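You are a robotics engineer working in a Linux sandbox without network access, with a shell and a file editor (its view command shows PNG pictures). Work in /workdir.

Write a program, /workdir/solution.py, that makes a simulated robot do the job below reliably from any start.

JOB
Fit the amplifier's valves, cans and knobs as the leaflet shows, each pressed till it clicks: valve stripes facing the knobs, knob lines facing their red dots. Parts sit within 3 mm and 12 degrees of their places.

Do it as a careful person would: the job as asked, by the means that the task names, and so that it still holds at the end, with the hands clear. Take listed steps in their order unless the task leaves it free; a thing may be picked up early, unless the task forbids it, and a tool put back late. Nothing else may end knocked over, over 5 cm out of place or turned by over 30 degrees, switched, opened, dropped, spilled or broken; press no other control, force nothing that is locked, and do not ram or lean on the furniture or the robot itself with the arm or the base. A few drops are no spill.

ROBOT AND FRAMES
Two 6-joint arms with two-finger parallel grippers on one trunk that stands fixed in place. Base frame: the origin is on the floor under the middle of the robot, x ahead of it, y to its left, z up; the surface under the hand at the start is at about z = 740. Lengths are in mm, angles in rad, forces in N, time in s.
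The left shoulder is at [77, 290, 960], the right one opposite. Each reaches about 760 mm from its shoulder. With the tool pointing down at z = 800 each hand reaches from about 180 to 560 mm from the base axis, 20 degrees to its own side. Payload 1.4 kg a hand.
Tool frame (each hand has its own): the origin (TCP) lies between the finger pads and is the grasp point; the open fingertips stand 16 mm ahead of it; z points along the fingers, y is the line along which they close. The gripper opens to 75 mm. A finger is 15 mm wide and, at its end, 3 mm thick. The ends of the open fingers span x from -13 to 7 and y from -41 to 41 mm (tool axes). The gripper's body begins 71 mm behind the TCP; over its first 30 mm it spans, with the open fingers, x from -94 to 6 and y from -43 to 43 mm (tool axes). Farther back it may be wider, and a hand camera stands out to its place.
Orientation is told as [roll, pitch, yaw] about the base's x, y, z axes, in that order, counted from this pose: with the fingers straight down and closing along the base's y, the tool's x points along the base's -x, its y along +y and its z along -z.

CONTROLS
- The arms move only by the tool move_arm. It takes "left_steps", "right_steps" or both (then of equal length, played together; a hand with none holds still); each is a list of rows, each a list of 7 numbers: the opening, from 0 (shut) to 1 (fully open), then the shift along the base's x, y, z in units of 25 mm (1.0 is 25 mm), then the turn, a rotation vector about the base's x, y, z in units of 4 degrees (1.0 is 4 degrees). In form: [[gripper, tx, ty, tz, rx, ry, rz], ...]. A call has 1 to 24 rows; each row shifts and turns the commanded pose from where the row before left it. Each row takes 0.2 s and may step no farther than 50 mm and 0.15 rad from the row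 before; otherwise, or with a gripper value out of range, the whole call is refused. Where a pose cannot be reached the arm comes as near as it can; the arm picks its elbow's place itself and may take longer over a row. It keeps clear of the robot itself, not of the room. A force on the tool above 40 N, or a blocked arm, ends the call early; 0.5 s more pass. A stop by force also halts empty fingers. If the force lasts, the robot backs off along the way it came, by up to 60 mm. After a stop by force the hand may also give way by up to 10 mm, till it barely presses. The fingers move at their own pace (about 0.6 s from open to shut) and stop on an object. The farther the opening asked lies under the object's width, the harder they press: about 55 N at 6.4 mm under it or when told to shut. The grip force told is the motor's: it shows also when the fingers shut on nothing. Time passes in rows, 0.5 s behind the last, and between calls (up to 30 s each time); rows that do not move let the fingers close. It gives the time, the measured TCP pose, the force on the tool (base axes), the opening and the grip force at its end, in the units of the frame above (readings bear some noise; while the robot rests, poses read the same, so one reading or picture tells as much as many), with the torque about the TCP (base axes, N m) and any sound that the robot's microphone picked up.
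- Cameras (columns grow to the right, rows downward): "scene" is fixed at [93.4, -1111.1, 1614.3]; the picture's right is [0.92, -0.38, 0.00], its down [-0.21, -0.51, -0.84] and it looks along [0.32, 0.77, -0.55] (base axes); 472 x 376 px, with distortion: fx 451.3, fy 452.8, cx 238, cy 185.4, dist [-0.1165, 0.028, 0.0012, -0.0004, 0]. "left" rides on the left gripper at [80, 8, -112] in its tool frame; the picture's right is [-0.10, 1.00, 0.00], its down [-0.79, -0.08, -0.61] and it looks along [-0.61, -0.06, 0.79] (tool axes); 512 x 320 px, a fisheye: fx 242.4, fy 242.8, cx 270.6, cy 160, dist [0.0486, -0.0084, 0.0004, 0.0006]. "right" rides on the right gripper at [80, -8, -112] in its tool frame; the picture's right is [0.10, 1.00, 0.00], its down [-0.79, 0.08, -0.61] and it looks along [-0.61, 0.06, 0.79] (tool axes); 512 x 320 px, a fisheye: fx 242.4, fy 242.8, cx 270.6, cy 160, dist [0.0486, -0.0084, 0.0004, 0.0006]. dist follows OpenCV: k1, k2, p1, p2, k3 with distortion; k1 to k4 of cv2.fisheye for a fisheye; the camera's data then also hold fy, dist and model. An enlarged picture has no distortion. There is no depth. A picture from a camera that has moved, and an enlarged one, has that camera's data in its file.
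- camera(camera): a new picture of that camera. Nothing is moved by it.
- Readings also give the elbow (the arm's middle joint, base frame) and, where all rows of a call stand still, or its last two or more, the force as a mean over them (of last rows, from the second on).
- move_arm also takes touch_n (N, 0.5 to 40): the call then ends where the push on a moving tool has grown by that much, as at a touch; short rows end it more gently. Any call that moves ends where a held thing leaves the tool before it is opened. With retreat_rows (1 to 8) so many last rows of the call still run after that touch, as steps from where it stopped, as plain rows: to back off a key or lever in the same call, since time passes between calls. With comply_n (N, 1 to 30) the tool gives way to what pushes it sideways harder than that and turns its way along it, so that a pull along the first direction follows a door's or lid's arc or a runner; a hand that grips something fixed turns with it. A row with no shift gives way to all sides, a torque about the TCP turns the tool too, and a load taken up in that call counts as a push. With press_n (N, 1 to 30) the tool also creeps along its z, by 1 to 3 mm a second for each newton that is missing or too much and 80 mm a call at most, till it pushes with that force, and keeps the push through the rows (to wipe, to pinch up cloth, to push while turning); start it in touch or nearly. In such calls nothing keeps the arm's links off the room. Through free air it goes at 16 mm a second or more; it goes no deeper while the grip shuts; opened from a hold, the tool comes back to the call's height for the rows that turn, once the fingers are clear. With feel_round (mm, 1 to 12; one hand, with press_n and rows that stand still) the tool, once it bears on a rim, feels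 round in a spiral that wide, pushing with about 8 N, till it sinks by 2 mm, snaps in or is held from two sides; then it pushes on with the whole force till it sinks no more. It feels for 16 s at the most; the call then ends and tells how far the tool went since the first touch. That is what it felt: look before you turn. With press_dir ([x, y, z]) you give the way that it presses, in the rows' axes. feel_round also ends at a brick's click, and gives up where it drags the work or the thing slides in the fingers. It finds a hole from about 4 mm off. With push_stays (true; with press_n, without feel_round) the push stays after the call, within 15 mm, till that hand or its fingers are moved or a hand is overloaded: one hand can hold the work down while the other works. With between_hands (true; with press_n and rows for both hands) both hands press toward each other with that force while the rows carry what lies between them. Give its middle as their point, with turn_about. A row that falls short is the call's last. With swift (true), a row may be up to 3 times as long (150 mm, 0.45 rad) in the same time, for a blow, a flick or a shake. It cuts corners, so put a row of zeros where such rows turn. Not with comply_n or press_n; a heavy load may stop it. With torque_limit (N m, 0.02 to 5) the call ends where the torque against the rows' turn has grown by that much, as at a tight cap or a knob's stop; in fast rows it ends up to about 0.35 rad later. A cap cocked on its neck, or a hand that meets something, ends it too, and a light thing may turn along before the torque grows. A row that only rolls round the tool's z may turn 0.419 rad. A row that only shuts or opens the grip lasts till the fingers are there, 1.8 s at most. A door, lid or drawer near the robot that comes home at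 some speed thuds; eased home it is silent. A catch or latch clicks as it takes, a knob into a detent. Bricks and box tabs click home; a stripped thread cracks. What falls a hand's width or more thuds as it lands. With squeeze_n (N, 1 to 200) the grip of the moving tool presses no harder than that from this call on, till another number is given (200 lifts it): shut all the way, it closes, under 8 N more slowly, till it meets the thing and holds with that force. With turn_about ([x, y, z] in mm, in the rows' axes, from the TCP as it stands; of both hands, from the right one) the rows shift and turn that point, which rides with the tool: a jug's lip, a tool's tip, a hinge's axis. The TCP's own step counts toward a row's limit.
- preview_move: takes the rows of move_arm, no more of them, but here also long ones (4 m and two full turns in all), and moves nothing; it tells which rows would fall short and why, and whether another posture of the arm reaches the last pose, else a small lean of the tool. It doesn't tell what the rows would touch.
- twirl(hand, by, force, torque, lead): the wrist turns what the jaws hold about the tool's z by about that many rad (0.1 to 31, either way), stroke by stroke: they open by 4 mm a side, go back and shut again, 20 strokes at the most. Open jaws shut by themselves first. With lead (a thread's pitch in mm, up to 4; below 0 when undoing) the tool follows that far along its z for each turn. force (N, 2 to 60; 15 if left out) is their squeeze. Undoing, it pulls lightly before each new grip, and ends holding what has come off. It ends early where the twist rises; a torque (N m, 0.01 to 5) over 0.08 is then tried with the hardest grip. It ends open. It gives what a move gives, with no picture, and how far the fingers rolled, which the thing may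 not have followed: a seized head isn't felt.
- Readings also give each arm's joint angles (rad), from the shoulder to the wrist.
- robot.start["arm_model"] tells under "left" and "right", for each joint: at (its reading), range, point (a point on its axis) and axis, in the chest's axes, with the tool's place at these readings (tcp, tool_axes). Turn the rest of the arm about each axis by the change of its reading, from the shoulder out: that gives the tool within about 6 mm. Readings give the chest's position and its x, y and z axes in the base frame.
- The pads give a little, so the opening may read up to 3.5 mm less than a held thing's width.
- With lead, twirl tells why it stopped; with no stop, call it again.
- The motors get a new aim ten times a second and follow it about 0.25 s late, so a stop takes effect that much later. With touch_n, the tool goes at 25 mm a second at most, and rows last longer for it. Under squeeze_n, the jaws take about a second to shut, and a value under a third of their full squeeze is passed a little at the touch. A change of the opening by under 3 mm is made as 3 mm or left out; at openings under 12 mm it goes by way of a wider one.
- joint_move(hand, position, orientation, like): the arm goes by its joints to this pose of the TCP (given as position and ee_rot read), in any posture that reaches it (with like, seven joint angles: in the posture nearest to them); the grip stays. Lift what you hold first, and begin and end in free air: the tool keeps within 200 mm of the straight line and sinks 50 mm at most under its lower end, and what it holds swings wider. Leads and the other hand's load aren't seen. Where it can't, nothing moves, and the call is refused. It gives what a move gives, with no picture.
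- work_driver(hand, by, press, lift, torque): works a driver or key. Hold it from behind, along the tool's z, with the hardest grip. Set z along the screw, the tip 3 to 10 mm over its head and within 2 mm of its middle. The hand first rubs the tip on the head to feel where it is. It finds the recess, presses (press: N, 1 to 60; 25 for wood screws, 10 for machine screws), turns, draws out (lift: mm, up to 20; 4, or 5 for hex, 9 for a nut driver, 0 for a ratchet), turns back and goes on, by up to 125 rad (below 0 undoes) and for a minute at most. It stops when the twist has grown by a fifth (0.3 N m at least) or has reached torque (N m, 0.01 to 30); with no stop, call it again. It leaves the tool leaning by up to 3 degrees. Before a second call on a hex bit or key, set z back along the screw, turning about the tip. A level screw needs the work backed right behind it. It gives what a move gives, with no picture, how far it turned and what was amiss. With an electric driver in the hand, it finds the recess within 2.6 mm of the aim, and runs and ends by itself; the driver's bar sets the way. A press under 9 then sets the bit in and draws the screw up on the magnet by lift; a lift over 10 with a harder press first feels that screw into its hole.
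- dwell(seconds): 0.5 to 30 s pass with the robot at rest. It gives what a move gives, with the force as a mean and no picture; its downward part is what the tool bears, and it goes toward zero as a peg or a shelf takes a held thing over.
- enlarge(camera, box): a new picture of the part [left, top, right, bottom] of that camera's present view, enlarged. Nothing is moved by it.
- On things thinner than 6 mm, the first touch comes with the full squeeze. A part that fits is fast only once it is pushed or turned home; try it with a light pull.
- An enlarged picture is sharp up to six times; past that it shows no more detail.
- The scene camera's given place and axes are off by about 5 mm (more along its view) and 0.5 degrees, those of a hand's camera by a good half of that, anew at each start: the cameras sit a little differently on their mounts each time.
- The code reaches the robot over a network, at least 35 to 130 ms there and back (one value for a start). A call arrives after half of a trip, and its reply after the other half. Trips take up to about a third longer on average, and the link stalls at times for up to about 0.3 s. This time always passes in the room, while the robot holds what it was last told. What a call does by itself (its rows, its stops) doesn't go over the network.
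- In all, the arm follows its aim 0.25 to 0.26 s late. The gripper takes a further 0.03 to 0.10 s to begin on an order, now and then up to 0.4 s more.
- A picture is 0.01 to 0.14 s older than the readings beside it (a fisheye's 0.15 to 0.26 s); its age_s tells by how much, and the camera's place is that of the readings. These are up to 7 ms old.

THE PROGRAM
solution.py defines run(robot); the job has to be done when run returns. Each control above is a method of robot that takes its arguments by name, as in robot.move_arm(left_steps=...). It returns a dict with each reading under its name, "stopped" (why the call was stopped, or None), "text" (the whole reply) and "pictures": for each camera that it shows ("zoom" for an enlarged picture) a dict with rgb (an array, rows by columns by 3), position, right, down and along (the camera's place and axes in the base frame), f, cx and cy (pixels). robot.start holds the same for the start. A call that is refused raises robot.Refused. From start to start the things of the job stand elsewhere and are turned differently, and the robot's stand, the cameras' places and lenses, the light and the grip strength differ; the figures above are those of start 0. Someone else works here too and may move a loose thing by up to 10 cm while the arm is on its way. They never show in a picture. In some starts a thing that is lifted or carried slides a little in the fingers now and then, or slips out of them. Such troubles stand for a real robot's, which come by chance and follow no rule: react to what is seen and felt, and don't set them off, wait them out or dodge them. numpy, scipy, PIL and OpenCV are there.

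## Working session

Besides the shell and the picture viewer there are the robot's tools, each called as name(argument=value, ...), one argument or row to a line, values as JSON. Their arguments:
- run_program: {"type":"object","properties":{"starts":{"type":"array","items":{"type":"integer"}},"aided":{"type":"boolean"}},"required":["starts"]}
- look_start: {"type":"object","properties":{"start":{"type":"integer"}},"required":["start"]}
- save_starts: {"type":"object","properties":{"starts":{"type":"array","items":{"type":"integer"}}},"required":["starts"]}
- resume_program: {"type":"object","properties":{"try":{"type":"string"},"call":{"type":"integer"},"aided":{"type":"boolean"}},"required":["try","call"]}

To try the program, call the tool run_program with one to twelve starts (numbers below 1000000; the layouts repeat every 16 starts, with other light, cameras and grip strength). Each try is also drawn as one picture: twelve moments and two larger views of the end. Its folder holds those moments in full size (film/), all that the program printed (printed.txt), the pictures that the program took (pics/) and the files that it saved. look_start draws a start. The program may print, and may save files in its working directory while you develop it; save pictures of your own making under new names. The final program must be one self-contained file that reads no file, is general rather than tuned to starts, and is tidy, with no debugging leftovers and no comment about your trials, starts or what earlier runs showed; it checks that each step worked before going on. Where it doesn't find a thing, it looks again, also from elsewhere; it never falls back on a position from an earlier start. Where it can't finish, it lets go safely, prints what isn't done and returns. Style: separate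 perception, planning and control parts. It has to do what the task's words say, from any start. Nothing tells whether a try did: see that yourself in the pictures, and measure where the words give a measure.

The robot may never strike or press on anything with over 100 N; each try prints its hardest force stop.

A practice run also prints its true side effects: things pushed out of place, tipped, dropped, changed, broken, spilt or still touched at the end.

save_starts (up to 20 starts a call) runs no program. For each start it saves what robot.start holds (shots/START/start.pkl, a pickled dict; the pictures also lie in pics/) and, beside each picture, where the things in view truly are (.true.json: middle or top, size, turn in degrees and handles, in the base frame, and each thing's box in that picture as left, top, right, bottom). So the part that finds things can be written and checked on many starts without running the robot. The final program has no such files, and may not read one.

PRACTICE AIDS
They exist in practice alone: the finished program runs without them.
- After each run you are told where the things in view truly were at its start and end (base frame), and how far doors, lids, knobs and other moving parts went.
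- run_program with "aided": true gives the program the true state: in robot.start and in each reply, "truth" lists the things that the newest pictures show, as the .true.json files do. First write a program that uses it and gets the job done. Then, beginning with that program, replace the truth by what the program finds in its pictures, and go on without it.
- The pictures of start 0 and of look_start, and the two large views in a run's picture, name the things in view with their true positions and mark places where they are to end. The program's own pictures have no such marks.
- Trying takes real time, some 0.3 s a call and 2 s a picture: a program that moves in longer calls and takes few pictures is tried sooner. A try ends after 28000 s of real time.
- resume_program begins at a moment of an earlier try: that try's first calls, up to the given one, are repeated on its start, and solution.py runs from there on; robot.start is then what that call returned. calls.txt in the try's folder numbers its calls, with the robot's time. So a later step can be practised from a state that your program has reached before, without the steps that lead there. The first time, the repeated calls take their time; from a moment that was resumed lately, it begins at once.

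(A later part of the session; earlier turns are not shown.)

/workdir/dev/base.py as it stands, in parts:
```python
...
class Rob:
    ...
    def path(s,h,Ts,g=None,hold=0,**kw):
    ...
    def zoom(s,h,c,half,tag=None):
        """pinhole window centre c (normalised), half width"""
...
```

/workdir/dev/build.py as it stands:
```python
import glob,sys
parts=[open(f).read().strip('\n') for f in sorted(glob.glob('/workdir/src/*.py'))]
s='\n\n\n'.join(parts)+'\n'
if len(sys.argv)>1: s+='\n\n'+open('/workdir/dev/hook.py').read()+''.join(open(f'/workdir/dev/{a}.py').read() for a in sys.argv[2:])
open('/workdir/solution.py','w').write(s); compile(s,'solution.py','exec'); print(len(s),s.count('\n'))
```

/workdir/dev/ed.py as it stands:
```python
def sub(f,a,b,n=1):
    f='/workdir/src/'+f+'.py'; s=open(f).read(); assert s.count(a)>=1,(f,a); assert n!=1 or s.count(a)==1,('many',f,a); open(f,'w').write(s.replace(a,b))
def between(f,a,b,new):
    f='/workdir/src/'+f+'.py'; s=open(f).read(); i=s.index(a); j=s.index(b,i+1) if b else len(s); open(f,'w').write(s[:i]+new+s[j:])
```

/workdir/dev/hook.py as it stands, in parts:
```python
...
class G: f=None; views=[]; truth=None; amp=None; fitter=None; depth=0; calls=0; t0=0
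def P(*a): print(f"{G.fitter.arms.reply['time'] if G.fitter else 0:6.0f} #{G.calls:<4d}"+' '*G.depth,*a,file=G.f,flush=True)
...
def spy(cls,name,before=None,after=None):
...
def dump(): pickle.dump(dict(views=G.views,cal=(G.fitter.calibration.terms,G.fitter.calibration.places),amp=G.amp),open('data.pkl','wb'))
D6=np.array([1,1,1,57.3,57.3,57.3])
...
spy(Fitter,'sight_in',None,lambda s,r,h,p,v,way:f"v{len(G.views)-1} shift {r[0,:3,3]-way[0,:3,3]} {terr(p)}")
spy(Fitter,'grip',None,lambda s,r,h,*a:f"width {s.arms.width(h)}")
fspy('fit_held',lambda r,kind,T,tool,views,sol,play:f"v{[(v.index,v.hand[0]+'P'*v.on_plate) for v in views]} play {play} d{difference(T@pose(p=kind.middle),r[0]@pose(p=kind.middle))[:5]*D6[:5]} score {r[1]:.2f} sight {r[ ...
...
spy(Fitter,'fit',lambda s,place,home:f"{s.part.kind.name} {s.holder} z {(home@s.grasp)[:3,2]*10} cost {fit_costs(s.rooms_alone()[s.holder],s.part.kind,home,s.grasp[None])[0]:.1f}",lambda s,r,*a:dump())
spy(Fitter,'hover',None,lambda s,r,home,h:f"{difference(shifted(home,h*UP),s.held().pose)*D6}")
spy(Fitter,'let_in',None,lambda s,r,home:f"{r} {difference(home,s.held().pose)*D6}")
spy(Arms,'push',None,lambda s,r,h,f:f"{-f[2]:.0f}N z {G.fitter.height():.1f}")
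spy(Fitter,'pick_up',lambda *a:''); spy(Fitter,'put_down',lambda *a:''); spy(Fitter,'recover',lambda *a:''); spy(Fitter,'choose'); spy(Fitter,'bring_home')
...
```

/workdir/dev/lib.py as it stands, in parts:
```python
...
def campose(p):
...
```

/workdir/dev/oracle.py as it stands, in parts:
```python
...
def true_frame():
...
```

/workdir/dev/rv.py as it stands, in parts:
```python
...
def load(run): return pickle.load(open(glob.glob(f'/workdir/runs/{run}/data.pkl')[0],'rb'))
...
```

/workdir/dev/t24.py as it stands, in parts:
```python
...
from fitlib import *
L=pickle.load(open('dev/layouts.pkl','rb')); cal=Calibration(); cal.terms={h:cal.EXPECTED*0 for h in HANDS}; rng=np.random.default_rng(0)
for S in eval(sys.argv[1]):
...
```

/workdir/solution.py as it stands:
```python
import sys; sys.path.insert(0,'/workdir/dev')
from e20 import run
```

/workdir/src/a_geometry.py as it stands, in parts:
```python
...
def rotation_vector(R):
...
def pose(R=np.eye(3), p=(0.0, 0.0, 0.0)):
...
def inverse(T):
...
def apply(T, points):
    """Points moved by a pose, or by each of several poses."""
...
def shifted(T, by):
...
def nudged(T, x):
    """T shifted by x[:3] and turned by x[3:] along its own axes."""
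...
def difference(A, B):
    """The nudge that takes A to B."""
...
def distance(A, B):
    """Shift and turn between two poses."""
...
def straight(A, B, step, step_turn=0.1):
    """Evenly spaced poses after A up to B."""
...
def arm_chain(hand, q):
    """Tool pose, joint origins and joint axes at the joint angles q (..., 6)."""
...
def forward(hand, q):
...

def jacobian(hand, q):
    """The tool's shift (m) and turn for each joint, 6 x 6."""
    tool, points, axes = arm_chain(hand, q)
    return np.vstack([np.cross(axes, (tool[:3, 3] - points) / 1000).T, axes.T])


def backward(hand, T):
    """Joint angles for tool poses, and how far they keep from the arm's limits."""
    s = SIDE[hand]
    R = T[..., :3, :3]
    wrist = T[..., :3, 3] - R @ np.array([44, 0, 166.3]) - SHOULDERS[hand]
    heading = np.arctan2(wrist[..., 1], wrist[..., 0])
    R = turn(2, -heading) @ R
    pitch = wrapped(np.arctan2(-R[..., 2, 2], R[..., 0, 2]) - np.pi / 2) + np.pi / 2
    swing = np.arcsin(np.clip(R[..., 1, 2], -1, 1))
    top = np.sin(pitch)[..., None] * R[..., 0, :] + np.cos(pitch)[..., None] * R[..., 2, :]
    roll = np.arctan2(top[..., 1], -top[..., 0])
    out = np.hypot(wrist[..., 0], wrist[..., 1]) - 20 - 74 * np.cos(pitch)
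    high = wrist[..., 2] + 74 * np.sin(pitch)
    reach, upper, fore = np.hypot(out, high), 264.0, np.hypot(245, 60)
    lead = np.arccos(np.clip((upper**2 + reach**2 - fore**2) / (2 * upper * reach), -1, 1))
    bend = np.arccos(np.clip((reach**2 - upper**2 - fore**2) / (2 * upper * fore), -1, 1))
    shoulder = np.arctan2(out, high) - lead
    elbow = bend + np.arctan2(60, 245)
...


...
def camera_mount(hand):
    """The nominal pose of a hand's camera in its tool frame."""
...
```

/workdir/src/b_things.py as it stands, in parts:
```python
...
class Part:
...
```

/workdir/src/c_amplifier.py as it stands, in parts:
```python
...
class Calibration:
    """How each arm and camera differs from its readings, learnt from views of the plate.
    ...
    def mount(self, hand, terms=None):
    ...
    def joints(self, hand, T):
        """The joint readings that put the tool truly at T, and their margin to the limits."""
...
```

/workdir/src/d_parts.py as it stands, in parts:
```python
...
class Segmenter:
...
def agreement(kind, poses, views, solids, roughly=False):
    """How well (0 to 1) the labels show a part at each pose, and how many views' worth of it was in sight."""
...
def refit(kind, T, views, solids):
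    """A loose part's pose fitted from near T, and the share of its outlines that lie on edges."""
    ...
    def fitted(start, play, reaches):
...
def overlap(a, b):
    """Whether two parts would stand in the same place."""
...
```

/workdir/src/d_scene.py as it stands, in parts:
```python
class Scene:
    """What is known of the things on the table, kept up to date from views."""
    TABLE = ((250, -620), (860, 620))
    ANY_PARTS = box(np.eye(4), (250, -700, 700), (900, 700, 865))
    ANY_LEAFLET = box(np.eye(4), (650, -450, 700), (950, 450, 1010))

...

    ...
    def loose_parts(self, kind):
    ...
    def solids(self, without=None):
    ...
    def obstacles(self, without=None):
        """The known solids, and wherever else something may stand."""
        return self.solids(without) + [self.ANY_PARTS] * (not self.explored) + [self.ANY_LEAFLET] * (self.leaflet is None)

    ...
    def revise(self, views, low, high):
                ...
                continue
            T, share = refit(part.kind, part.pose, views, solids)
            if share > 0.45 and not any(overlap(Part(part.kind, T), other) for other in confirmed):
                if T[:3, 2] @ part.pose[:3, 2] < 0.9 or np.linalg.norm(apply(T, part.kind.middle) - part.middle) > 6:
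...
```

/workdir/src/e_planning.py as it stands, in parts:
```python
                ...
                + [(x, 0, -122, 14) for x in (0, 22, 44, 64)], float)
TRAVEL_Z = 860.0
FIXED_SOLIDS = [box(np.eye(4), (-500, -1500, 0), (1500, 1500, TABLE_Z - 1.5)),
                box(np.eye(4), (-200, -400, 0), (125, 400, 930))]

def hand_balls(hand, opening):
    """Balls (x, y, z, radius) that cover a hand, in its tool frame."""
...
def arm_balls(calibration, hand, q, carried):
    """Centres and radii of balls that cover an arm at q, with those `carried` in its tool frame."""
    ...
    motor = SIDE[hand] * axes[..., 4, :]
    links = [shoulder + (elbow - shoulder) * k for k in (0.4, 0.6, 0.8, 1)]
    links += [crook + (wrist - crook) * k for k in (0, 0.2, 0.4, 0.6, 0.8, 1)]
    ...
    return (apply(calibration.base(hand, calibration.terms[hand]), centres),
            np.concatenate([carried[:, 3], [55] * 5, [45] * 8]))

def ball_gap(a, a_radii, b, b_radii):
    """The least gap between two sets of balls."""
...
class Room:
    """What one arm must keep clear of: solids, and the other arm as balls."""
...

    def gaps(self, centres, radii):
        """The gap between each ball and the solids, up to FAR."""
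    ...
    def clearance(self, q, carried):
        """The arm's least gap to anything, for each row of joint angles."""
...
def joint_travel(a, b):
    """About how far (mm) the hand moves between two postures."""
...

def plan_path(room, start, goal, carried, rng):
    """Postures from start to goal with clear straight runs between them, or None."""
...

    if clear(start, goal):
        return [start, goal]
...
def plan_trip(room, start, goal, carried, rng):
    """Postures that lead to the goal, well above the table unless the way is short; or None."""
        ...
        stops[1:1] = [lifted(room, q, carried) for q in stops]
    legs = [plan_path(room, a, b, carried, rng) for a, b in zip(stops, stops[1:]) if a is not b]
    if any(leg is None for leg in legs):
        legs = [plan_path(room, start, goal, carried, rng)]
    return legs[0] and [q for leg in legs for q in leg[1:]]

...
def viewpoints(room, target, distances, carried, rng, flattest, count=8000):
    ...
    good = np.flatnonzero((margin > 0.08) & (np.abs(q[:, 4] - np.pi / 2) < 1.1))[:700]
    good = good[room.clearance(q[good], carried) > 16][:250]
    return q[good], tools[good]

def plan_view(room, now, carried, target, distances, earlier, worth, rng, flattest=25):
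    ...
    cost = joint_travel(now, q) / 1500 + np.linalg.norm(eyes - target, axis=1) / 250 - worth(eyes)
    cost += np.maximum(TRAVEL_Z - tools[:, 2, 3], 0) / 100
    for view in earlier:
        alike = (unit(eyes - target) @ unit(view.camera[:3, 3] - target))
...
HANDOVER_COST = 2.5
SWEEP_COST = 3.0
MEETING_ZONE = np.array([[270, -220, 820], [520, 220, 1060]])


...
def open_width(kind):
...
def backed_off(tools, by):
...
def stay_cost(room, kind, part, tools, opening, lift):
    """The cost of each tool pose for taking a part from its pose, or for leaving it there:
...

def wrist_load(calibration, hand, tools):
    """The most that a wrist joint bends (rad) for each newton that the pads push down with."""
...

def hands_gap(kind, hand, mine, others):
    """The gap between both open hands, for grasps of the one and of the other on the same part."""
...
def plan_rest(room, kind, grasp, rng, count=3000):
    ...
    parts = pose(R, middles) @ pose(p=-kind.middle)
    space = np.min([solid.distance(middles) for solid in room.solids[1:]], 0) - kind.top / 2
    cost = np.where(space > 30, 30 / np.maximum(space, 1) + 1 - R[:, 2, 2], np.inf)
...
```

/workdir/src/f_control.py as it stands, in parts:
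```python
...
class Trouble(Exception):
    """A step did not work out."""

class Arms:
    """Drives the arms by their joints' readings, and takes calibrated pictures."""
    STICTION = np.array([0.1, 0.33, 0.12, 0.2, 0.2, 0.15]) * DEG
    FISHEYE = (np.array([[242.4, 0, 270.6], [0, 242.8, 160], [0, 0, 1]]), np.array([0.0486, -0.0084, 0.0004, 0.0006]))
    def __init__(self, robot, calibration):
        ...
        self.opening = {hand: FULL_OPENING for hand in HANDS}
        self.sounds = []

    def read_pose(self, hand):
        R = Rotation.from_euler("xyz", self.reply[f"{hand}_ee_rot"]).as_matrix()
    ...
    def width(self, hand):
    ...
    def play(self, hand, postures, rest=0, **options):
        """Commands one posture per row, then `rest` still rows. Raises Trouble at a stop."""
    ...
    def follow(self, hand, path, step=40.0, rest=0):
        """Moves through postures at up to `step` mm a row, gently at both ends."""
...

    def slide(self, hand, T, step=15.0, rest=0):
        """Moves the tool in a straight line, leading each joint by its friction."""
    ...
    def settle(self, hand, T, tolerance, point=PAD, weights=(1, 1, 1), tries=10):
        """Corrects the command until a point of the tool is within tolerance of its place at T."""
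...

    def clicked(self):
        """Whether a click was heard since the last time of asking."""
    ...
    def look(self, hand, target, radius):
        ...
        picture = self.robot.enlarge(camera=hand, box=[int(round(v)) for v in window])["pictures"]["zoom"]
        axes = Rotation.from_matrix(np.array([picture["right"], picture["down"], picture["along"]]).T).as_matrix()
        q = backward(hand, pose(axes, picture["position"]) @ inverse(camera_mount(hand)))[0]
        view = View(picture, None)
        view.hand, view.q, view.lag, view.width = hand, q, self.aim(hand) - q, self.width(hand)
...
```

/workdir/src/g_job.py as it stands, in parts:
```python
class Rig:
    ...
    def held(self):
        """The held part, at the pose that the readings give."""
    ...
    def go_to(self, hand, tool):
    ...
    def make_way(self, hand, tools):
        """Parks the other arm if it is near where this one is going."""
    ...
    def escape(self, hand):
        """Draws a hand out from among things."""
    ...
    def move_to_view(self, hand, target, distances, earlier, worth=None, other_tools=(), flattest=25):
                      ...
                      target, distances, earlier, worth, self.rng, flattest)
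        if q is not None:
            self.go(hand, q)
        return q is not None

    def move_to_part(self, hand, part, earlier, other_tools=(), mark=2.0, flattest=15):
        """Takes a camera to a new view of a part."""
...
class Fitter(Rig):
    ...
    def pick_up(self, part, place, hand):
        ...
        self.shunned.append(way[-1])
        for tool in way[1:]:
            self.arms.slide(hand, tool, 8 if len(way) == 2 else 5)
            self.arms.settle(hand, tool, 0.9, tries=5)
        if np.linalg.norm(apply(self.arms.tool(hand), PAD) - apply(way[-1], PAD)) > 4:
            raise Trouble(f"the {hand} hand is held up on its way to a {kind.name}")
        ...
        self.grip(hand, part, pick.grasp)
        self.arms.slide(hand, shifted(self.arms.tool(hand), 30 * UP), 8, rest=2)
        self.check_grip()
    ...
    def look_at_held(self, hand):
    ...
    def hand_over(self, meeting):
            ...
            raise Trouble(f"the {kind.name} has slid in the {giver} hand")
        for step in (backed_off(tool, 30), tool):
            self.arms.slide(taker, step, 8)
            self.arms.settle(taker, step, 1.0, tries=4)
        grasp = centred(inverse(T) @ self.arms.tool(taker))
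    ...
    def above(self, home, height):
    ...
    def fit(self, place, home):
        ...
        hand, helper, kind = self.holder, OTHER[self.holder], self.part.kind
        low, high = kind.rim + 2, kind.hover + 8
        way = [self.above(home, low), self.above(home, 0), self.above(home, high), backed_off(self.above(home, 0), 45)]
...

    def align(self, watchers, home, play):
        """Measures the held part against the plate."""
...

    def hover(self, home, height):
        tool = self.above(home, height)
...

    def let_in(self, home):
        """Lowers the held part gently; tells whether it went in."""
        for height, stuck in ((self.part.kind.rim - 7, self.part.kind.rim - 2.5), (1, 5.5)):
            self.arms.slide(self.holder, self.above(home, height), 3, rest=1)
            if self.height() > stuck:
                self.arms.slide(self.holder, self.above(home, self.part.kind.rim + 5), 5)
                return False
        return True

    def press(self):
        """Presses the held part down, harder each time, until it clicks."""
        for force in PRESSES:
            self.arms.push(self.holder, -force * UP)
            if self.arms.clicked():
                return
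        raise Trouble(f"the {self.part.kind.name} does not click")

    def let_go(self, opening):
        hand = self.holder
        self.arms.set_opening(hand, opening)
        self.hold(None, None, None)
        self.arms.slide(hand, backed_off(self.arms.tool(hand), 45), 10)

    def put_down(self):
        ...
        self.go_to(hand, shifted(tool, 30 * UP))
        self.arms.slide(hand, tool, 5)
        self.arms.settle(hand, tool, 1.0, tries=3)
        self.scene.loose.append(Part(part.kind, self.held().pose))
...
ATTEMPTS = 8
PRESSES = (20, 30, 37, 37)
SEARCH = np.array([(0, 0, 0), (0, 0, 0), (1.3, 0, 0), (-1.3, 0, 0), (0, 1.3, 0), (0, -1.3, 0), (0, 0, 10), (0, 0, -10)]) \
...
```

```bash
cd /workdir; python - <<'E'
import sys; sys.path.insert(0,'dev')
from lib import *
import glob
L=pickle.load(open('runs/021_start11/j.pkl','rb')); C=[np.array(c) for c in zip(*L)]; M=camera_mount('left')
for k in (1,2,4): d=difference(M,inverse(forward('left',C[k]))@forward('left',C[3])@M)*[1,1,1,57,57,57]; print(d.mean(0),d.std(0))
S=pickle.load(open('shots/11/start.pkl','rb'))
for h in HANDS:
    print(difference(camera_mount(h),inverse(forward(h,np.delete(S[h+'_joint angles'],2)))@campose(S['pictures'][h]))*[1,1,1,57,57,57])
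print(open('runs/021_start11/pics/000_left.json').read()); print(open(sorted(glob.glob('runs/021_start11/pics/*zoom.json'))[0]).read()); print(camera_mount('left'))
X=[]
for f in glob.glob('shots/*/start.pkl'):
    S=pickle.load(open(f,'rb')); X.append([difference(camera_mount(h),inverse(forward(h,np.delete(S[h+'_joint angles'],2)))@campose(S['pictures'][h]))*[1,1,1,57,57,57] for h in HANDS])
print(np.mean(X,0),np.std(X,0))
E
```

```text
[ 1.2  -0.06 -0.05  0.09  0.   -0.1 ] [0.27 0.18 0.17 0.04 0.05 0.03]
[ 1.27 -0.01 -0.03  0.07  0.   -0.1 ] [0.38 0.29 0.2  0.05 0.05 0.04]
[ 1.15 -0.04 -0.05  0.08  0.01 -0.1 ] [0.23 0.19 0.2  0.05 0.05 0.04]
[ 1.06  0.3  -0.16  0.09 -0.01 -0.08]
[-0.39 -0.62  0.02  0.14 -0.1   0.05]
{"position": [240.6, 239.3, 1102.4], "right": [0.1005, 0.9949, 0.0013], "down": [0.7866, -0.0803, 0.6121], "along": [0.6092, -0.0605, -0.7908], "f": 242.4, "cx": 270.6, "cy": 160.0, "fy": 242.8, "dist": [0.0486, -0.0084, 0.0004, 0.0006], "model": "fisheye", "age_s": 0.214}
{"position": [408.4, 190.4, 1007.9], "right": [0.5407, 0.8396, 0.0526], "down": [0.2401, -0.2139, 0.9468], "along": [0.8062, -0.4994, -0.3173], "f": 1655.3, "cx": 344.5, "cy": 1463.3, "age_s": 0.208}
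[[  -0.1    -0.79   -0.61   79.8 ]
 [   1.     -0.08   -0.06    7.5 ]
 [   0.     -0.61    0.79 -111.6 ]
 [   0.      0.      0.      1.  ]]
[[ 0.23 -0.14 -0.37  0.08  0.09 -0.11]
 [-0.24 -0.33  0.13  0.11 -0.07  0.1 ]] [[0.57 0.46 0.29 0.06 0.07 0.07]
 [0.32 0.23 0.2  0.05 0.05 0.06]]
```

```bash
cd /workdir; cat > dev/e20.py <<'E'
import sys; sys.path.insert(0,'/workdir/dev')
from lib import *
def run(robot):
    cal=Calibration()
    for h in HANDS: cal.terms[h]=cal.terms[h]*0
    A=Arms(robot,cal); log=[]; rng=np.random.default_rng(int(abs(robot.start['left_position'][1])*10)); sol=[Scene.ANY_PARTS,Scene.ANY_LEAFLET]
    body=lambda h: arm_balls(cal,h,A.joints(h),hand_balls(h,75))
    def rq(h,lo,hi,n=3000):
        T=pose(Rotation.random(n,rng).as_matrix(),rng.uniform(lo,hi,(n,3))); q,m=backward(h,T); return q[m>.1]
    for rep in range(10):
        for h in HANDS:
            room=Room(cal,h,sol,body(OTHER[h])); Q=rq(h,(250,-150,900),(520,150,1100)); Q=Q[room.clearance(Q,hand_balls(h,75))>=39.9]
            for q in Q[:3]:
                p=plan_trip(room,A.joints(h),q,hand_balls(h,75),rng)
                if p:
                    try: A.follow(h,p,rest=1)
                    except Trouble: pass
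                    break
        for h in HANDS:
            o=body(OTHER[h]); q0=A.aim(h); Q=np.vstack([rq(h,(250,-250,850),(520,250,1200))[:200],rq(h,(50,-400,780),(330,400,1250))[:200]]); rng.shuffle(Q); n=0
            for q in Q:
                if joint_travel(q0,q)>650: continue
                path=np.linspace(q0,q,25); T=forward(h,path); c,r=arm_balls(cal,h,path,hand_balls(h,75))
                if ball_gap(c,r,*o).min()>25 and c[:,:90,0].min()>170: continue
                rows=[[1.,*((b[:3,3]-a[:3,3])/25).tolist(),*(rotation_vector(b[:3,:3]@a[:3,:3].T)/(4*DEG)).tolist()] for a,b in zip(T,T[1:])]
                try: t=robot.preview_move(**{h+'_steps':rows})['text']
                except robot.Refused as e: continue
                log.append((h,path,A.joints(OTHER[h]),t)); n+=1
                if n>=12: break
    pickle.dump(log,open('j.pkl','wb'))
E
```

```text
(no output)
```

run_program(
  starts=[11,5],
)

```text
start 11: the program ran to its end; ended at 116 s after 266 calls; force stops 0; side effects: none; picture: runs/023_start11/film.png
truly, at the start (base frame, mm): valve amplifier middle [510.0, 17.0, 796.0], turned -4.0 degrees; rectifier valve middle [595.0, 186.0, 793.0], turned -55.0 degrees; power valve middle [595.0, 254.0, 794.0], turned -110.0 degrees; power valve middle [592.0, -308.0, 794.0], turned -40.0 degrees; driver valve middle [525.0, 254.0, 781.0], turned -75.0 degrees; driver valve middle [483.0, -397.0, 755.0], turned -3.0 degrees; screening can middle [525.0, 186.0, 792.0], turned -90.0 degrees; screening can middle [608.0, -219.0, 780.0], turned -84.0 degrees; tone knob middle [435.0, 169.0, 767.0], turned -70.0 degrees; volume knob middle [537.0, -217.0, 767.0], turned 83.0 degrees; tone knob middle [423.0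, -321.0, 767.0], turned -23.0 degrees; valve board middle [525.0, 220.0, 749.0], turned -90.0 degrees; knob board middle [522.0, -274.0, 749.0], turned -90.0 degrees
truly, at the end (base frame, mm): valve amplifier middle [510.0, 17.0, 796.0], turned -4.0 degrees; rectifier valve middle [595.0, 186.0, 793.0], turned -55.0 degrees; power valve middle [595.0, 254.0, 794.0], turned -110.0 degrees; power valve middle [592.0, -308.0, 794.0], turned -40.0 degrees; driver valve middle [525.0, 254.0, 781.0], turned -75.0 degrees; driver valve middle [483.0, -397.0, 755.0], turned -3.0 degrees; screening can middle [525.0, 186.0, 792.0], turned -90.0 degrees; screening can middle [608.0, -219.0, 780.0], turned -84.0 degrees; tone knob middle [435.0, 169.0, 767.0], turned -70.0 degrees; volume knob middle [537.0, -217.0, 767.0], turned 83.0 degrees; tone knob middle [423.0, -321.0, 767.0], turned -23.0 degrees; knob board middle [522.0, -274.0, 749.0], turned -90.0 degrees; amplifier leaflet middle [801.0, -48.0, 873.0], turned -88.0 degrees; valve board middle [525.0, 220.0, 749.0], turned -90.0 degrees

start 5: the program ran to its end; ended at 89 s after 261 calls; force stops 0; side effects: none; picture: runs/023_start5/film.png
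truly, at the start (base frame, mm): valve amplifier middle [496.0, 12.0, 796.0], turned 173.0 degrees; rectifier valve middle [564.0, 186.0, 793.0], turned -73.0 degrees; power valve middle [585.0, 251.0, 794.0], turned -128.0 degrees; power valve middle [356.0, -257.0, 755.0], turned -89.0 degrees; driver valve middle [519.0, 272.0, 781.0], turned -93.0 degrees; driver valve middle [545.0, -403.0, 755.0], turned -178.0 degrees; screening can middle [427.0, 228.0, 780.0], turned -103.0 degrees; screening can middle [525.0, -246.0, 792.0], turned -90.0 degrees; tone knob middle [445.0, 287.0, 767.0], turned -69.0 degrees; volume knob middle [582.0, -255.0, 767.0], turned -96.0 degrees; tone knob middle [471.0, -402.0, 749.0], turned -96.0 degrees; valve board middle [508.0, 240.0, 749.0], turned -108.0 degrees; knob board middle [525.0, -280.0, 749.0], turned -90.0 degrees
truly, at the end (base frame, mm): valve amplifier middle [496.0, 12.0, 796.0], turned 173.0 degrees; rectifier valve middle [564.0, 186.0, 793.0], turned -73.0 degrees; power valve middle [585.0, 251.0, 794.0], turned -128.0 degrees; power valve middle [356.0, -257.0, 755.0], turned -89.0 degrees; driver valve middle [519.0, 272.0, 781.0], turned -93.0 degrees; driver valve middle [545.0, -403.0, 755.0], turned -178.0 degrees; screening can middle [427.0, 228.0, 780.0], turned -103.0 degrees; screening can middle [525.0, -246.0, 792.0], turned -90.0 degrees; tone knob middle [445.0, 287.0, 767.0], turned -69.0 degrees; volume knob middle [582.0, -255.0, 767.0], turned -96.0 degrees; tone knob middle [471.0, -402.0, 749.0], turned -96.0 degrees; valve board middle [508.0, 240.0, 749.0], turned -108.0 degrees; knob board middle [525.0, -280.0, 749.0], turned -90.0 degrees
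```

```bash
cd /workdir; python - <<'E'
import pickle,glob
L=[l for f in glob.glob('runs/023_*/j.pkl') for l in pickle.load(open(f,'rb'))]; print(len(L))
for l in L[:5]: print(l[3][:400]); print('--')
E
```

```text
480
every row is in reach
--
left hand would fall short: row 23, 24 (row 23: the arm would meet the other arm; short by 8.0 mm and 0.122 rad; no clear posture reaches the last pose from here; it does with the tool turned by [-0.035, -0.14, -0.227] rad about the base axes)
--
every row is in reach
--
left hand would fall short: row 12, 13, 14, 15, 16, 17, 18, 19, 20, 21, 22, 23, 24 (row 12: the arm would meet the other arm; short by 7.0 mm and 0.052 rad; no clear posture reaches the last pose from here)
--
left hand would fall short: row 16, 17, 18, 19, 20, 21, 22, 23, 24 (row 16: the arm would meet the other arm; short by 7.0 mm and 0.052 rad; no clear posture reaches the last pose from here)
--
```

```bash
cd /workdir; cat > dev/t40.py <<'E'
import sys; sys.path.insert(0,'/workdir/dev')
from lib import *
import glob,re,collections
L=[l for f in glob.glob('/workdir/runs/023_*/j.pkl') for l in pickle.load(open(f,'rb'))]; cal=Calibration()
for h in HANDS: cal.terms[h]=cal.terms[h]*0
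def name(i): return 'fing' if i<50 else 'slid' if i<58 else 'palm' if i<70 else 'motor' if i<74 else 'brkt' if i<78 else 'cam' if i<79 else 'upper' if i<83 else 'fore' if i<89 else 'neck'
O=collections.defaultdict(list); B=[]; FREE=[]
for h,path,qo,t in L:
    m=re.search(r'\(row (\d+): ([^;]*);',t); k=int(m.group(1)) if m else 25; why=m.group(2) if m else ''
    c,r=arm_balls(cal,h,path,hand_balls(h,75)); o,ro=arm_balls(cal,OTHER[h],qo,hand_balls(OTHER[h],75)); FREE+=[(h,q,qo) for q in path[:k]]
    if 'other arm' in why:
        g=np.linalg.norm(c[k][:,None]-o,axis=-1)-r[:,None]-ro; i,j=np.unravel_index(np.argmin(g),g.shape); O[tuple(sorted((name(i),name(j))))].append(round(g.min()))
    elif why: B.append((why,h,path[k],c[k],r))
if __name__=='__main__':
    for k,v in O.items(): print(k,sorted(v))
    print(collections.Counter(b[0] for b in B))
    for why,h,q,c,r in B[:60]:
        i=np.argmin((c[:,0]-r)[:79]); j=79+4+np.argmin((c[:,0]-r)[83:]); print(why[-12:],h[0],name(i),c[i].round(),r[i],name(j),c[j].round(),q.round(1))
E
python dev/t40.py
```

```text
('fore', 'neck') [-10, -6]
('fing', 'motor') [-37, -34, -34, -33, -31, -26, -25, -25, -23, -13, -13, -7, -7]
('fore', 'slid') [-18, -13, -9]
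('motor', 'palm') [-43, -40]
('neck', 'slid') [-30, -29, -29, -18, -14]
('fore', 'fore') [-11]
('slid', 'slid') [-16]
('neck', 'upper') [7]
('motor', 'slid') [-45, -33, -15, -14]
('neck', 'neck') [-19, -15]
('fing', 'neck') [-30, -25, -25, -16, -15, -14, -14, -12, -11, -9, -9, -7, -7, -6, -5, -4, 0, 3, 4]
('cam', 'neck') [-25, -18, -15]
('cam', 'palm') [-22, -17]
('cam', 'motor') [-34, -16]
('cam', 'slid') [-29, -20]
('fing', 'fore') [-15, -13, -12, -7, -6, -3, 1, 3, 3, 4, 6, 10, 21]
('brkt', 'fing') [-19, -11]
('fing', 'upper') [-12, -9]
('slid', 'upper') [-25]
('cam', 'fore') [12]
('brkt', 'neck') [-17]
('fing', 'palm') [-27, -23, -21, -20, -18, -17, -13]
('brkt', 'cam') [-23]
('palm', 'palm') [-27]
('cam', 'fing') [-23, -14]
('palm', 'slid') [-25, -24, -22, -18, -6]
('cam', 'cam') [-10]
Counter({"the arm would meet the robot's body": 36})
robot's body r motor [171. 200. 989.] 36.0 fore [ 112.  -64. 1184.] [ 1.4  0.8  1.4 -0.1  1.9  0.1]
robot's body l slid [115. 356. 970.] 13.0 fore [  22.  285. 1263.] [-0.4 -0.3  2.5  1.4  1.3  1.1]
robot's body r cam [ 150. -307.  875.] 26.0 fore [ 253. -296. 1218.] [ 0.   0.5  2.4  0.7  0.7 -0.5]
robot's body l cam [ 163.  126. 1003.] 26.0 fore [ 168.  243. 1258.] [0.5 0.3 2.2 0.9 1.2 0.9]
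robot's body l cam [120.  74. 990.] 26.0 fore [ 132.  226. 1264.] [0.8 0.2 2.2 0.7 1.2 1. ]
robot's body l fing [161. 202. 824.] 2.0 fore [ 245.  218. 1219.] [0.4 0.6 2.1 1.1 1.5 1.2]
robot's body r slid [ 112. -109.  909.] 13.0 fore [  94. -239. 1269.] [ 1.1  0.1  2.3  0.8  1.6 -1.3]
robot's body l cam [141. 330. 997.] 26.0 fore [ 149.  312. 1264.] [-0.1  0.1  2.4  1.   1.7 -0. ]
robot's body r motor [  21.   57. 1035.] 36.0 neck [  19.   61. 1095.] [ 1.7  0.3  2.2 -0.7  2.7  0.9]
robot's body r motor [154. 114. 898.] 36.0 fore [ 121.  -28. 1146.] [ 1.3  0.9  2.  -1.3  2.5  1.4]
robot's body l cam [164. 194. 929.] 26.0 fore [ 247.  208. 1211.] [0.5 0.6 2.3 0.6 0.5 0.2]
robot's body r slid [  34. -124.  964.] 13.0 fore [  44. -374. 1254.] [ 1.4 -0.4  2.5  1.1  1.6 -0.5]
robot's body r cam [  73. -178.  931.] 26.0 fore [ 108. -239. 1265.] [0.9 0.1 2.4 0.9 2.  0.9]
robot's body l slid [108.   5. 952.] 13.0 fore [  88.  252. 1263.] [ 1.  -0.   2.6 -0.3  1.  -0.9]
robot's body l fing [164.  36. 846.] 2.0 fore [ 153.  225. 1256.] [ 0.7  0.2  2.3  0.4  0.6 -1.1]
robot's body r cam [ 143. -188.  948.] 26.0 fore [ 261. -170. 1188.] [0.6 0.7 2.1 1.4 2.1 0.8]
robot's body r cam [ 104. -245. 1024.] 26.0 fore [ 100. -262. 1271.] [0.8 0.  2.3 1.3 2.4 0.5]
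robot's body l cam [119. 342. 950.] 26.0 fore [ -39.  293. 1243.] [-0.1 -0.5  2.5  1.1  0.7 -0.9]
robot's body r cam [ 168. -254.  988.] 26.0 fore [ 144. -244. 1264.] [ 0.6  0.2  2.3  1.   1.5 -0.1]
robot's body l cam [ 170. -160.  847.] 26.0 fore [ 116.   86. 1205.] [1.3 0.7 1.6 0.1 2.6 0.9]
robot's body l cam [  -8.   16. 1018.] 26.0 fore [  69.  264. 1265.] [ 1.3 -0.1  2.6 -0.6  1.2  1.5]
robot's body l fing [ 83. 194. 935.] 2.0 fore [ 108.  290. 1269.] [ 0.2 -0.   2.4  1.4  1.2  1.3]
robot's body l slid [166.  33. 916.] 13.0 fore [ 151.  205. 1253.] [ 0.8  0.3  2.3  0.4  1.  -0.9]
robot's body l fing [156. 201. 806.] 2.0 fore [ 197.  205. 1238.] [ 0.6  0.4  2.2  0.9  1.3 -1. ]
robot's body r slid [114.   6. 936.] 13.0 fore [  80. -254. 1271.] [ 1.2 -0.   2.4  0.3  1.5 -0.7]
robot's body r slid [ 65.  80. 953.] 13.0 fore [  80. -212. 1264.] [ 1.3  0.1  2.3 -0.2  1.4 -0.8]
robot's body r motor [ 45. -17. 962.] 36.0 neck [  42.   18. 1012.] [ 1.6  0.2  2.5 -0.4  2.7 -0.4]
robot's body l slid [  65.  239. 1014.] 13.0 fore [ -58.  394. 1219.] [ 0.7 -0.7  2.4  1.4  1.4 -0.5]
robot's body l cam [164. 134. 975.] 26.0 fore [ 217.  191. 1226.] [0.6 0.5 2.1 0.9 1.1 0.6]
robot's body l cam [ 77. 172. 927.] 26.0 fore [ -57.  366. 1212.] [ 0.5 -0.7  2.9  0.5  1.7  1. ]
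robot's body l cam [116. 136. 977.] 26.0 fore [ 127.  229. 1265.] [0.8 0.2 2.2 0.8 1.4 0.6]
robot's body l fing [149. 214. 859.] 2.0 fore [ 231.  248. 1234.] [0.3 0.5 2.2 1.2 1.3 0.8]
robot's body r motor [  18.   61. 1116.] 36.0 neck [  14.   83. 1172.] [ 1.7  0.1  1.9  0.1  2.6 -0.1]
robot's body r fing [ 130. -109.  756.] 2.0 fore [ 284. -159. 1160.] [0.6 0.8 2.1 0.7 1.  1.3]
robot's body l cam [  90.  136. 1023.] 26.0 fore [-126.  433. 1134.] [ 0.6 -1.1  2.7  1.   1.8  1.8]
robot's body r cam [ 127. -287.  935.] 26.0 fore [  89. -296. 1266.] [ 0.1 -0.1  2.6  0.6  1.  -0.1]
```

```bash
cd /workdir; python - <<'E'
import sys,pickle; sys.path.insert(0,'dev')
from ed import *
x=pickle.load(open('dev/layouts.pkl','rb'))[0]; print([type(a) for a in x['parts'][0]],x['parts'][0][0],len(x['parts']))
sub('e_planning','''                box(np.eye(4), (-200, -400, 0), (125, 400, 930))]''','''                box(np.eye(4), (-200, -400, 0), (150, 400, 1000)), box(np.eye(4), (-200, -110, 0), (90, 110, 1400))]
ANY_PARTS = box(np.eye(4), (250, -700, 0), (900, 700, 846))''')
sub('e_planning','TRAVEL_Z = 860.0','TRAVEL_Z = 866.0')
sub('e_planning','for k in (0.4, 0.6, 0.8, 1)]','for k in (0.6, 0.8, 1)]')
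sub('e_planning','[55] * 5, [45] * 8','[55] * 4, [45] * 8')
sub('e_planning','room.solids[1:]','room.solids[1:]')
sub('e_planning','''    def gaps(self, centres, radii):''','''    def overhead(self):
        """The room above all places where a part may stand."""
        return Room(self.calibration, self.hand, [ANY_PARTS])

    def gaps(self, centres, radii):''')
between('e_planning','def plan_path','    if clear(start, goal)','''def plan_path(rooms, start, goal, carried, rng):
    """Postures from start to goal with straight runs between them that are clear in each room, or None."""
    ends = [room.clearance(np.array([start, goal]), carried) for room in rooms]

    def clear(a, b):
        q = np.linspace(a, b, int(joint_travel(a, b) / 10) + 2)
        gained = 0.12 * np.stack([joint_travel(start, q), joint_travel(goal, q)], 1)
        return all(np.all(room.clearance(q, carried) >= np.minimum((end + gained).min(1) - 1, 16))
                   for room, end in zip(rooms, ends))

''')
between('e_planning','    legs = [plan_path(room, a, b','    return legs[0]','''    legs = [plan_path([room, room.overhead()], a, b, carried, rng) for a, b in zip(stops, stops[1:]) if a is not b]
    if any(leg is None for leg in legs):
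        legs = [plan_path([room], start, goal, carried, rng)]
''')
sub('e_planning','''[:700]
    good = good[room.clearance(q[good], carried) > 16][:250]''','''[:1200]
    good = good[room.overhead().clearance(q[good], carried) > 16][:500]
    good = good[room.clearance(q[good], carried) > 20][:250]''')
sub('e_planning','''    cost += np.maximum(TRAVEL_Z - tools[:, 2, 3], 0) / 100\n''','')
between('e_planning','def wrist_load','def hands_gap','''def pressing_lead(hand, q):
    """How far each soft joint's command must lead for each newton that the pads push down with."""
    tool, points, axes = arm_chain(hand, q)
    return np.sum(np.cross(apply(tool, PAD)[..., None, :] - points, -UP) * axes, -1) / 1000 / JOINT_STIFFNESS


def fit_costs(room, kind, home, grasps):
    """The cost of fitting a part with each grasp."""
    tools = (home @ grasps).reshape(-1, 4, 4)
    cost = stay_cost(room, kind, home, tools, open_width(kind) - 4, kind.hover + 8)
    q = room.calibration.joints(room.hand, tools)[0]
    lead = HARDEST_PRESS * pressing_lead(room.hand, q)
    beyond = np.maximum(np.maximum(JOINT_LOW - q - lead, q + lead - JOINT_HIGH).max(-1) + 0.05, 0)
    cost += 1.5 * np.abs(lead).max(-1) + 15 * beyond + 1.5 * (1 + tools[:, 2, 2])
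    return cost.reshape(grasps.shape[:-2])


''')
sub('e_planning','SWEEP_COST = 3.0\n','SWEEP_COST = 3.0\nHARDEST_PRESS = 38.0\n')
sub('d_scene','''    ANY_PARTS = box(np.eye(4), (250, -700, 700), (900, 700, 865))\n''','')
sub('d_scene',''' + [self.ANY_PARTS] * (not self.explored)''','')
sub('d_scene','''The known solids, and wherever else something may stand.''','''The known solids, and wherever the leaflet may stand until it is found.''')
sub('d_scene','''            if share > 0.45 and''','''            if agreement(part.kind, T[None], views, solids)[0] > 0.55 and''')
sub('d_scene','T, share = refit(part.kind, part.pose, views, solids)','T = refit(part.kind, part.pose, views, solids)[0]')
between('a_geometry','def jacobian','def backward','')
# control
sub('f_control','STICTION = np.array([0.1, 0.33, 0.12, 0.2, 0.2, 0.15]) * DEG','STICTION = np.array([0.13, 0.33, 0.12, 0.2, 0.22, 0.2]) * DEG')
sub('f_control','''        self.sounds = []

    def read_pose''','''        self.droop = {hand: np.zeros(6) for hand in HANDS}
        self.mount = {hand: inverse(self.read_pose(hand)) @ camera_pose(robot.start["pictures"][hand]) for hand in HANDS}
        self.sounds = []

    def read_pose''')
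sub('f_control','''class Arms:''','''def camera_pose(picture):
    axes = np.array([picture["right"], picture["down"], picture["along"]]).T
    return pose(Rotation.from_matrix(axes).as_matrix(), picture["position"])


class Arms:''')
between('f_control','        axes = Rotation.from_matrix(np.array([picture','        view = View','''        q = backward(hand, camera_pose(picture) @ inverse(self.mount[hand]))[0]
''')
between('f_control','    def slide(self','    def clicked','''    def slide(self, hand, T, step=15.0, learn=0.0):
        """Moves the tool in a straight line, leading each joint by its friction and its droop.
        In free air, a share of the miss is learnt as droop."""
        q, margin = self.calibration.joints(hand, straight(self.tool(hand), T, 8))
        if margin.min() < 0:
            raise Trouble(f"the {hand} arm cannot reach along its way")
        heading = np.diff(np.vstack([self.joints(hand), q]), axis=0)
        self.follow(hand, q + self.droop[hand] + self.STICTION * np.clip(heading / (0.15 * DEG), -1, 1), step, 1)
        droop = self.droop[hand] + learn * (q[-1] - self.calibration.joints(hand, self.tool(hand))[0])
        self.droop[hand] = np.clip(droop, -0.7 * DEG, 0.7 * DEG)

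    def miss(self, hand, T, point=PAD):
        return apply(T, point) - apply(self.tool(hand), point)

    def reach(self, hand, T, step, tolerance, tries=4):
        """Slides the tool to a pose, and corrects it until the pads are within tolerance."""
        for _ in range(tries):
            self.slide(hand, T, step, 0.4)
            if np.linalg.norm(self.miss(hand, T)) < tolerance:
                break

    def push(self, hand, force):
        """One stroke in which the pads bear down with a force, by leading the soft joints."""
        q = self.joints(hand) + self.droop[hand]
        path = q + np.linspace(0, 1, 41)[:, None] * force * pressing_lead(hand, q)
        path = np.clip(path, JOINT_LOW + 0.02, JOINT_HIGH - 0.02)
        far, angle = distance(forward(hand, path[:-1]), forward(hand, path[1:]))
        count = int(np.clip(np.ceil(40 * max(far.max() / 44, angle.max() / 0.13)), 4, 10))
        ramp = path[np.rint(np.linspace(0, 40, count + 1)).astype(int)]
        try:
            self.play(hand, np.vstack([ramp[1:], ramp[-1], ramp[::-1], ramp[0]]))
        except Trouble:
            pass    # a stop on force has ended the stroke, which is all it could do anyway

''')
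sub('g_job','''            self.arms.slide(hand, tool, 8 if len(way) == 2 else 5)
            self.arms.settle(hand, tool, 0.9, tries=5)
        if np.linalg.norm(apply(self.arms.tool(hand), PAD) - apply(way[-1], PAD)) > 4:''','''            self.arms.reach(hand, tool, 6, 1.5, 3)
        if np.linalg.norm(self.arms.miss(hand, way[-1])) > 4:''')
sub('g_job','''        for tool in way[1:]:
''','''        for tool in [backed_off(way[1], 22), backed_off(way[1], 8), *way[1:]]:
''')
sub('g_job','30 * UP), 8, rest=2)','30 * UP), 8)')
sub('g_job','''        for step in (backed_off(tool, 30), tool):
            self.arms.slide(taker, step, 8)
            self.arms.settle(taker, step, 1.0, tries=4)''','''        for back in (30, 12, 0):
            self.arms.reach(taker, backed_off(tool, back), 8, 1.5, 3)''')
sub('g_job','''        self.arms.slide(hand, tool, 5)
        self.arms.settle(hand, tool, 1.0, tries=3)''','''        self.arms.slide(hand, shifted(tool, 8 * UP), 6, 0.5)
        self.arms.slide(hand, tool, 3)''')
between('g_job','        low, high = kind.rim + 2','    def align','''        low, high = kind.rim + 6, kind.hover + 8
        way = [self.above(home, low), self.above(home, 0), self.above(home, high), backed_off(self.above(home, 0), 45)]
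        self.make_way(hand, way)
        self.go_to(hand, self.above(home, high))
        self.arms.clicked()
        watchers = [hand]
        if self.move_to_part(helper, Part(kind, shifted(home, low * UP), self.part.odds), [self.look_at_held(hand)], way):
            watchers.append(helper)
        self.align(watchers, home, 3)
        self.arms.reach(hand, self.above(home, high - 2), 6, 1.5)
        for miss in SEARCH:
            aim = nudged(home, miss)
            self.arms.slide(hand, self.above(aim, low), 6, 0.4)
            self.align(watchers, home, 1.5)
            if self.let_in(aim):
                break
        else:
            self.arms.slide(hand, self.above(home, high), 6)
            raise Trouble(f"the {kind.name} does not go into its place")
        self.press()
        self.scene.fitted.append((kind, place))
        self.let_go(open_width(kind) - 4)

''')
between('g_job','    def hover(self','        for force in PRESSES','''    def let_in(self, home):
        """Lowers the held part gently, correcting it on the way; tells whether it went in."""
        hand, rim = self.holder, self.part.kind.rim
        tip = apply(inverse(self.grasp), -rim / 2 * UP)
        for height in (rim + 3.5, rim + 2, rim + 1.5):
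            self.arms.slide(hand, self.above(home, height), 3, 0.4)
            if np.linalg.norm(self.arms.miss(hand, self.above(home, height), tip)[:2]) < 0.7:
                break
        for height, stuck in ((rim - 7, rim - 2.5), (0, 5.5)):
            self.arms.slide(hand, self.above(home, height), 3)
            if self.height() > stuck:
                self.arms.push(hand, 6)
            if self.height() > stuck:
                self.arms.slide(hand, self.above(home, rim + 9), 5)
                return False
        return True

    def press(self):
        """Presses the held part down, harder each time, until it clicks."""
        q = self.arms.joints(self.holder)
        self.make_way(self.holder, self.calibration.tool(
            self.holder, q + np.array([[0.5], [1]]) * HARDEST_PRESS * pressing_lead(self.holder, q)))
''')
sub('g_job','self.arms.push(self.holder, -force * UP)','self.arms.push(self.holder, force)')
sub('g_job','PRESSES = (20, 30, 37, 37)','PRESSES = (12, 18, 24, 29, 34, 38, 38)')
sub('g_job','''        if q is not None:
            self.go(hand, q)
        return q is not None''','''        if q is None:
            return False
        try:
            self.go(hand, q)
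        except Trouble as trouble:
            print(f"Leaving out a view: {trouble}.")
            self.escape(hand)
            return False
        return True''')
s=open('dev/hook.py').read()
s=s.replace('''spy(Fitter,'hover',None,lambda s,r,home,h:f"{difference(shifted(home,h*UP),s.held().pose)*D6}")\n''','''_slide=Arms.slide
def slide(s,hand,T,*a):
    _slide(s,hand,T,*a); F=G.fitter; fr=traceback.extract_stack()[-2]
    if fr.name=='let_in':
        tip=apply(inverse(F.grasp),-F.part.kind.rim/2*UP); G.steps.append(f"({(T@inverse(F.grasp))[2,3]-795:.0f}: z{F.height():.1f} {-s.miss(hand,T,tip)[:2]})")
Arms.slide=slide; G.steps=[]
def steps(): s=' '.join(G.steps); G.steps=[]; return s
''')
s=s.replace('''f"{r} {difference(home,s.held().pose)*D6}")''','''f"{r} {steps()}")''')
s=s.replace('''f"{-f[2]:.0f}N z {G.fitter.height():.1f}")''','''f"{f:.0f}N z {G.fitter.height():.1f}")''')
s=s.replace('''f"width {s.arms.width(h)}")''','''f"width {s.arms.width(h)} miss {s.arms.miss(h,s.shunned[-1])}")''')
open('dev/hook.py','w').write(s)
open('dev/oracle.py','a').write('''
LAY=pickle.load(open('/workdir/dev/layouts.pkl','rb')); KN={k.name:k for k in KINDS}
_map=Scene.map
def smap(s,views):
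    first=not s.explored; _map(s,views)
    if first:
        L=min(LAY.values(),key=lambda L:np.linalg.norm(L['amp']-G.amp)); W=true_frame()
        P('leaf err',None if s.leaflet is None else difference(W@L['leaf'],s.leaflet)[[0,1,5]]*[1,1,57],'boards',[min(np.linalg.norm((W@b)[:3,3]-x[:3,3]) for b in L['boards']).round(1) for x in s.boards]); s.leaflet=W@L['leaf']; s.boards=[W@b for b in L['boards']]
        for n,T in [p[:2] for p in L['parts']]:
            p=Part(KN[n],W@T)
            if not any(q.kind is p.kind and np.linalg.norm(q.middle-p.middle)<15 for q in s.loose):
                P('MISSED',n,p.middle); s.loose=[q for q in s.loose if not overlap(p,q)]
                if len(s.loose_parts(p.kind))<len(p.kind.places): s.loose.append(p)
Scene.map=smap
''')
E
python dev/pack.py dev/net3.pkl 8; python dev/build.py log edges oracle; tail -1 dev/net3.log
```

```text
[<class 'str'>, <class 'numpy.ndarray'>] rectifier valve 10
65505
189151 3003
23500 4320 [0.258  0.0119 0.0065 0.0032]
```

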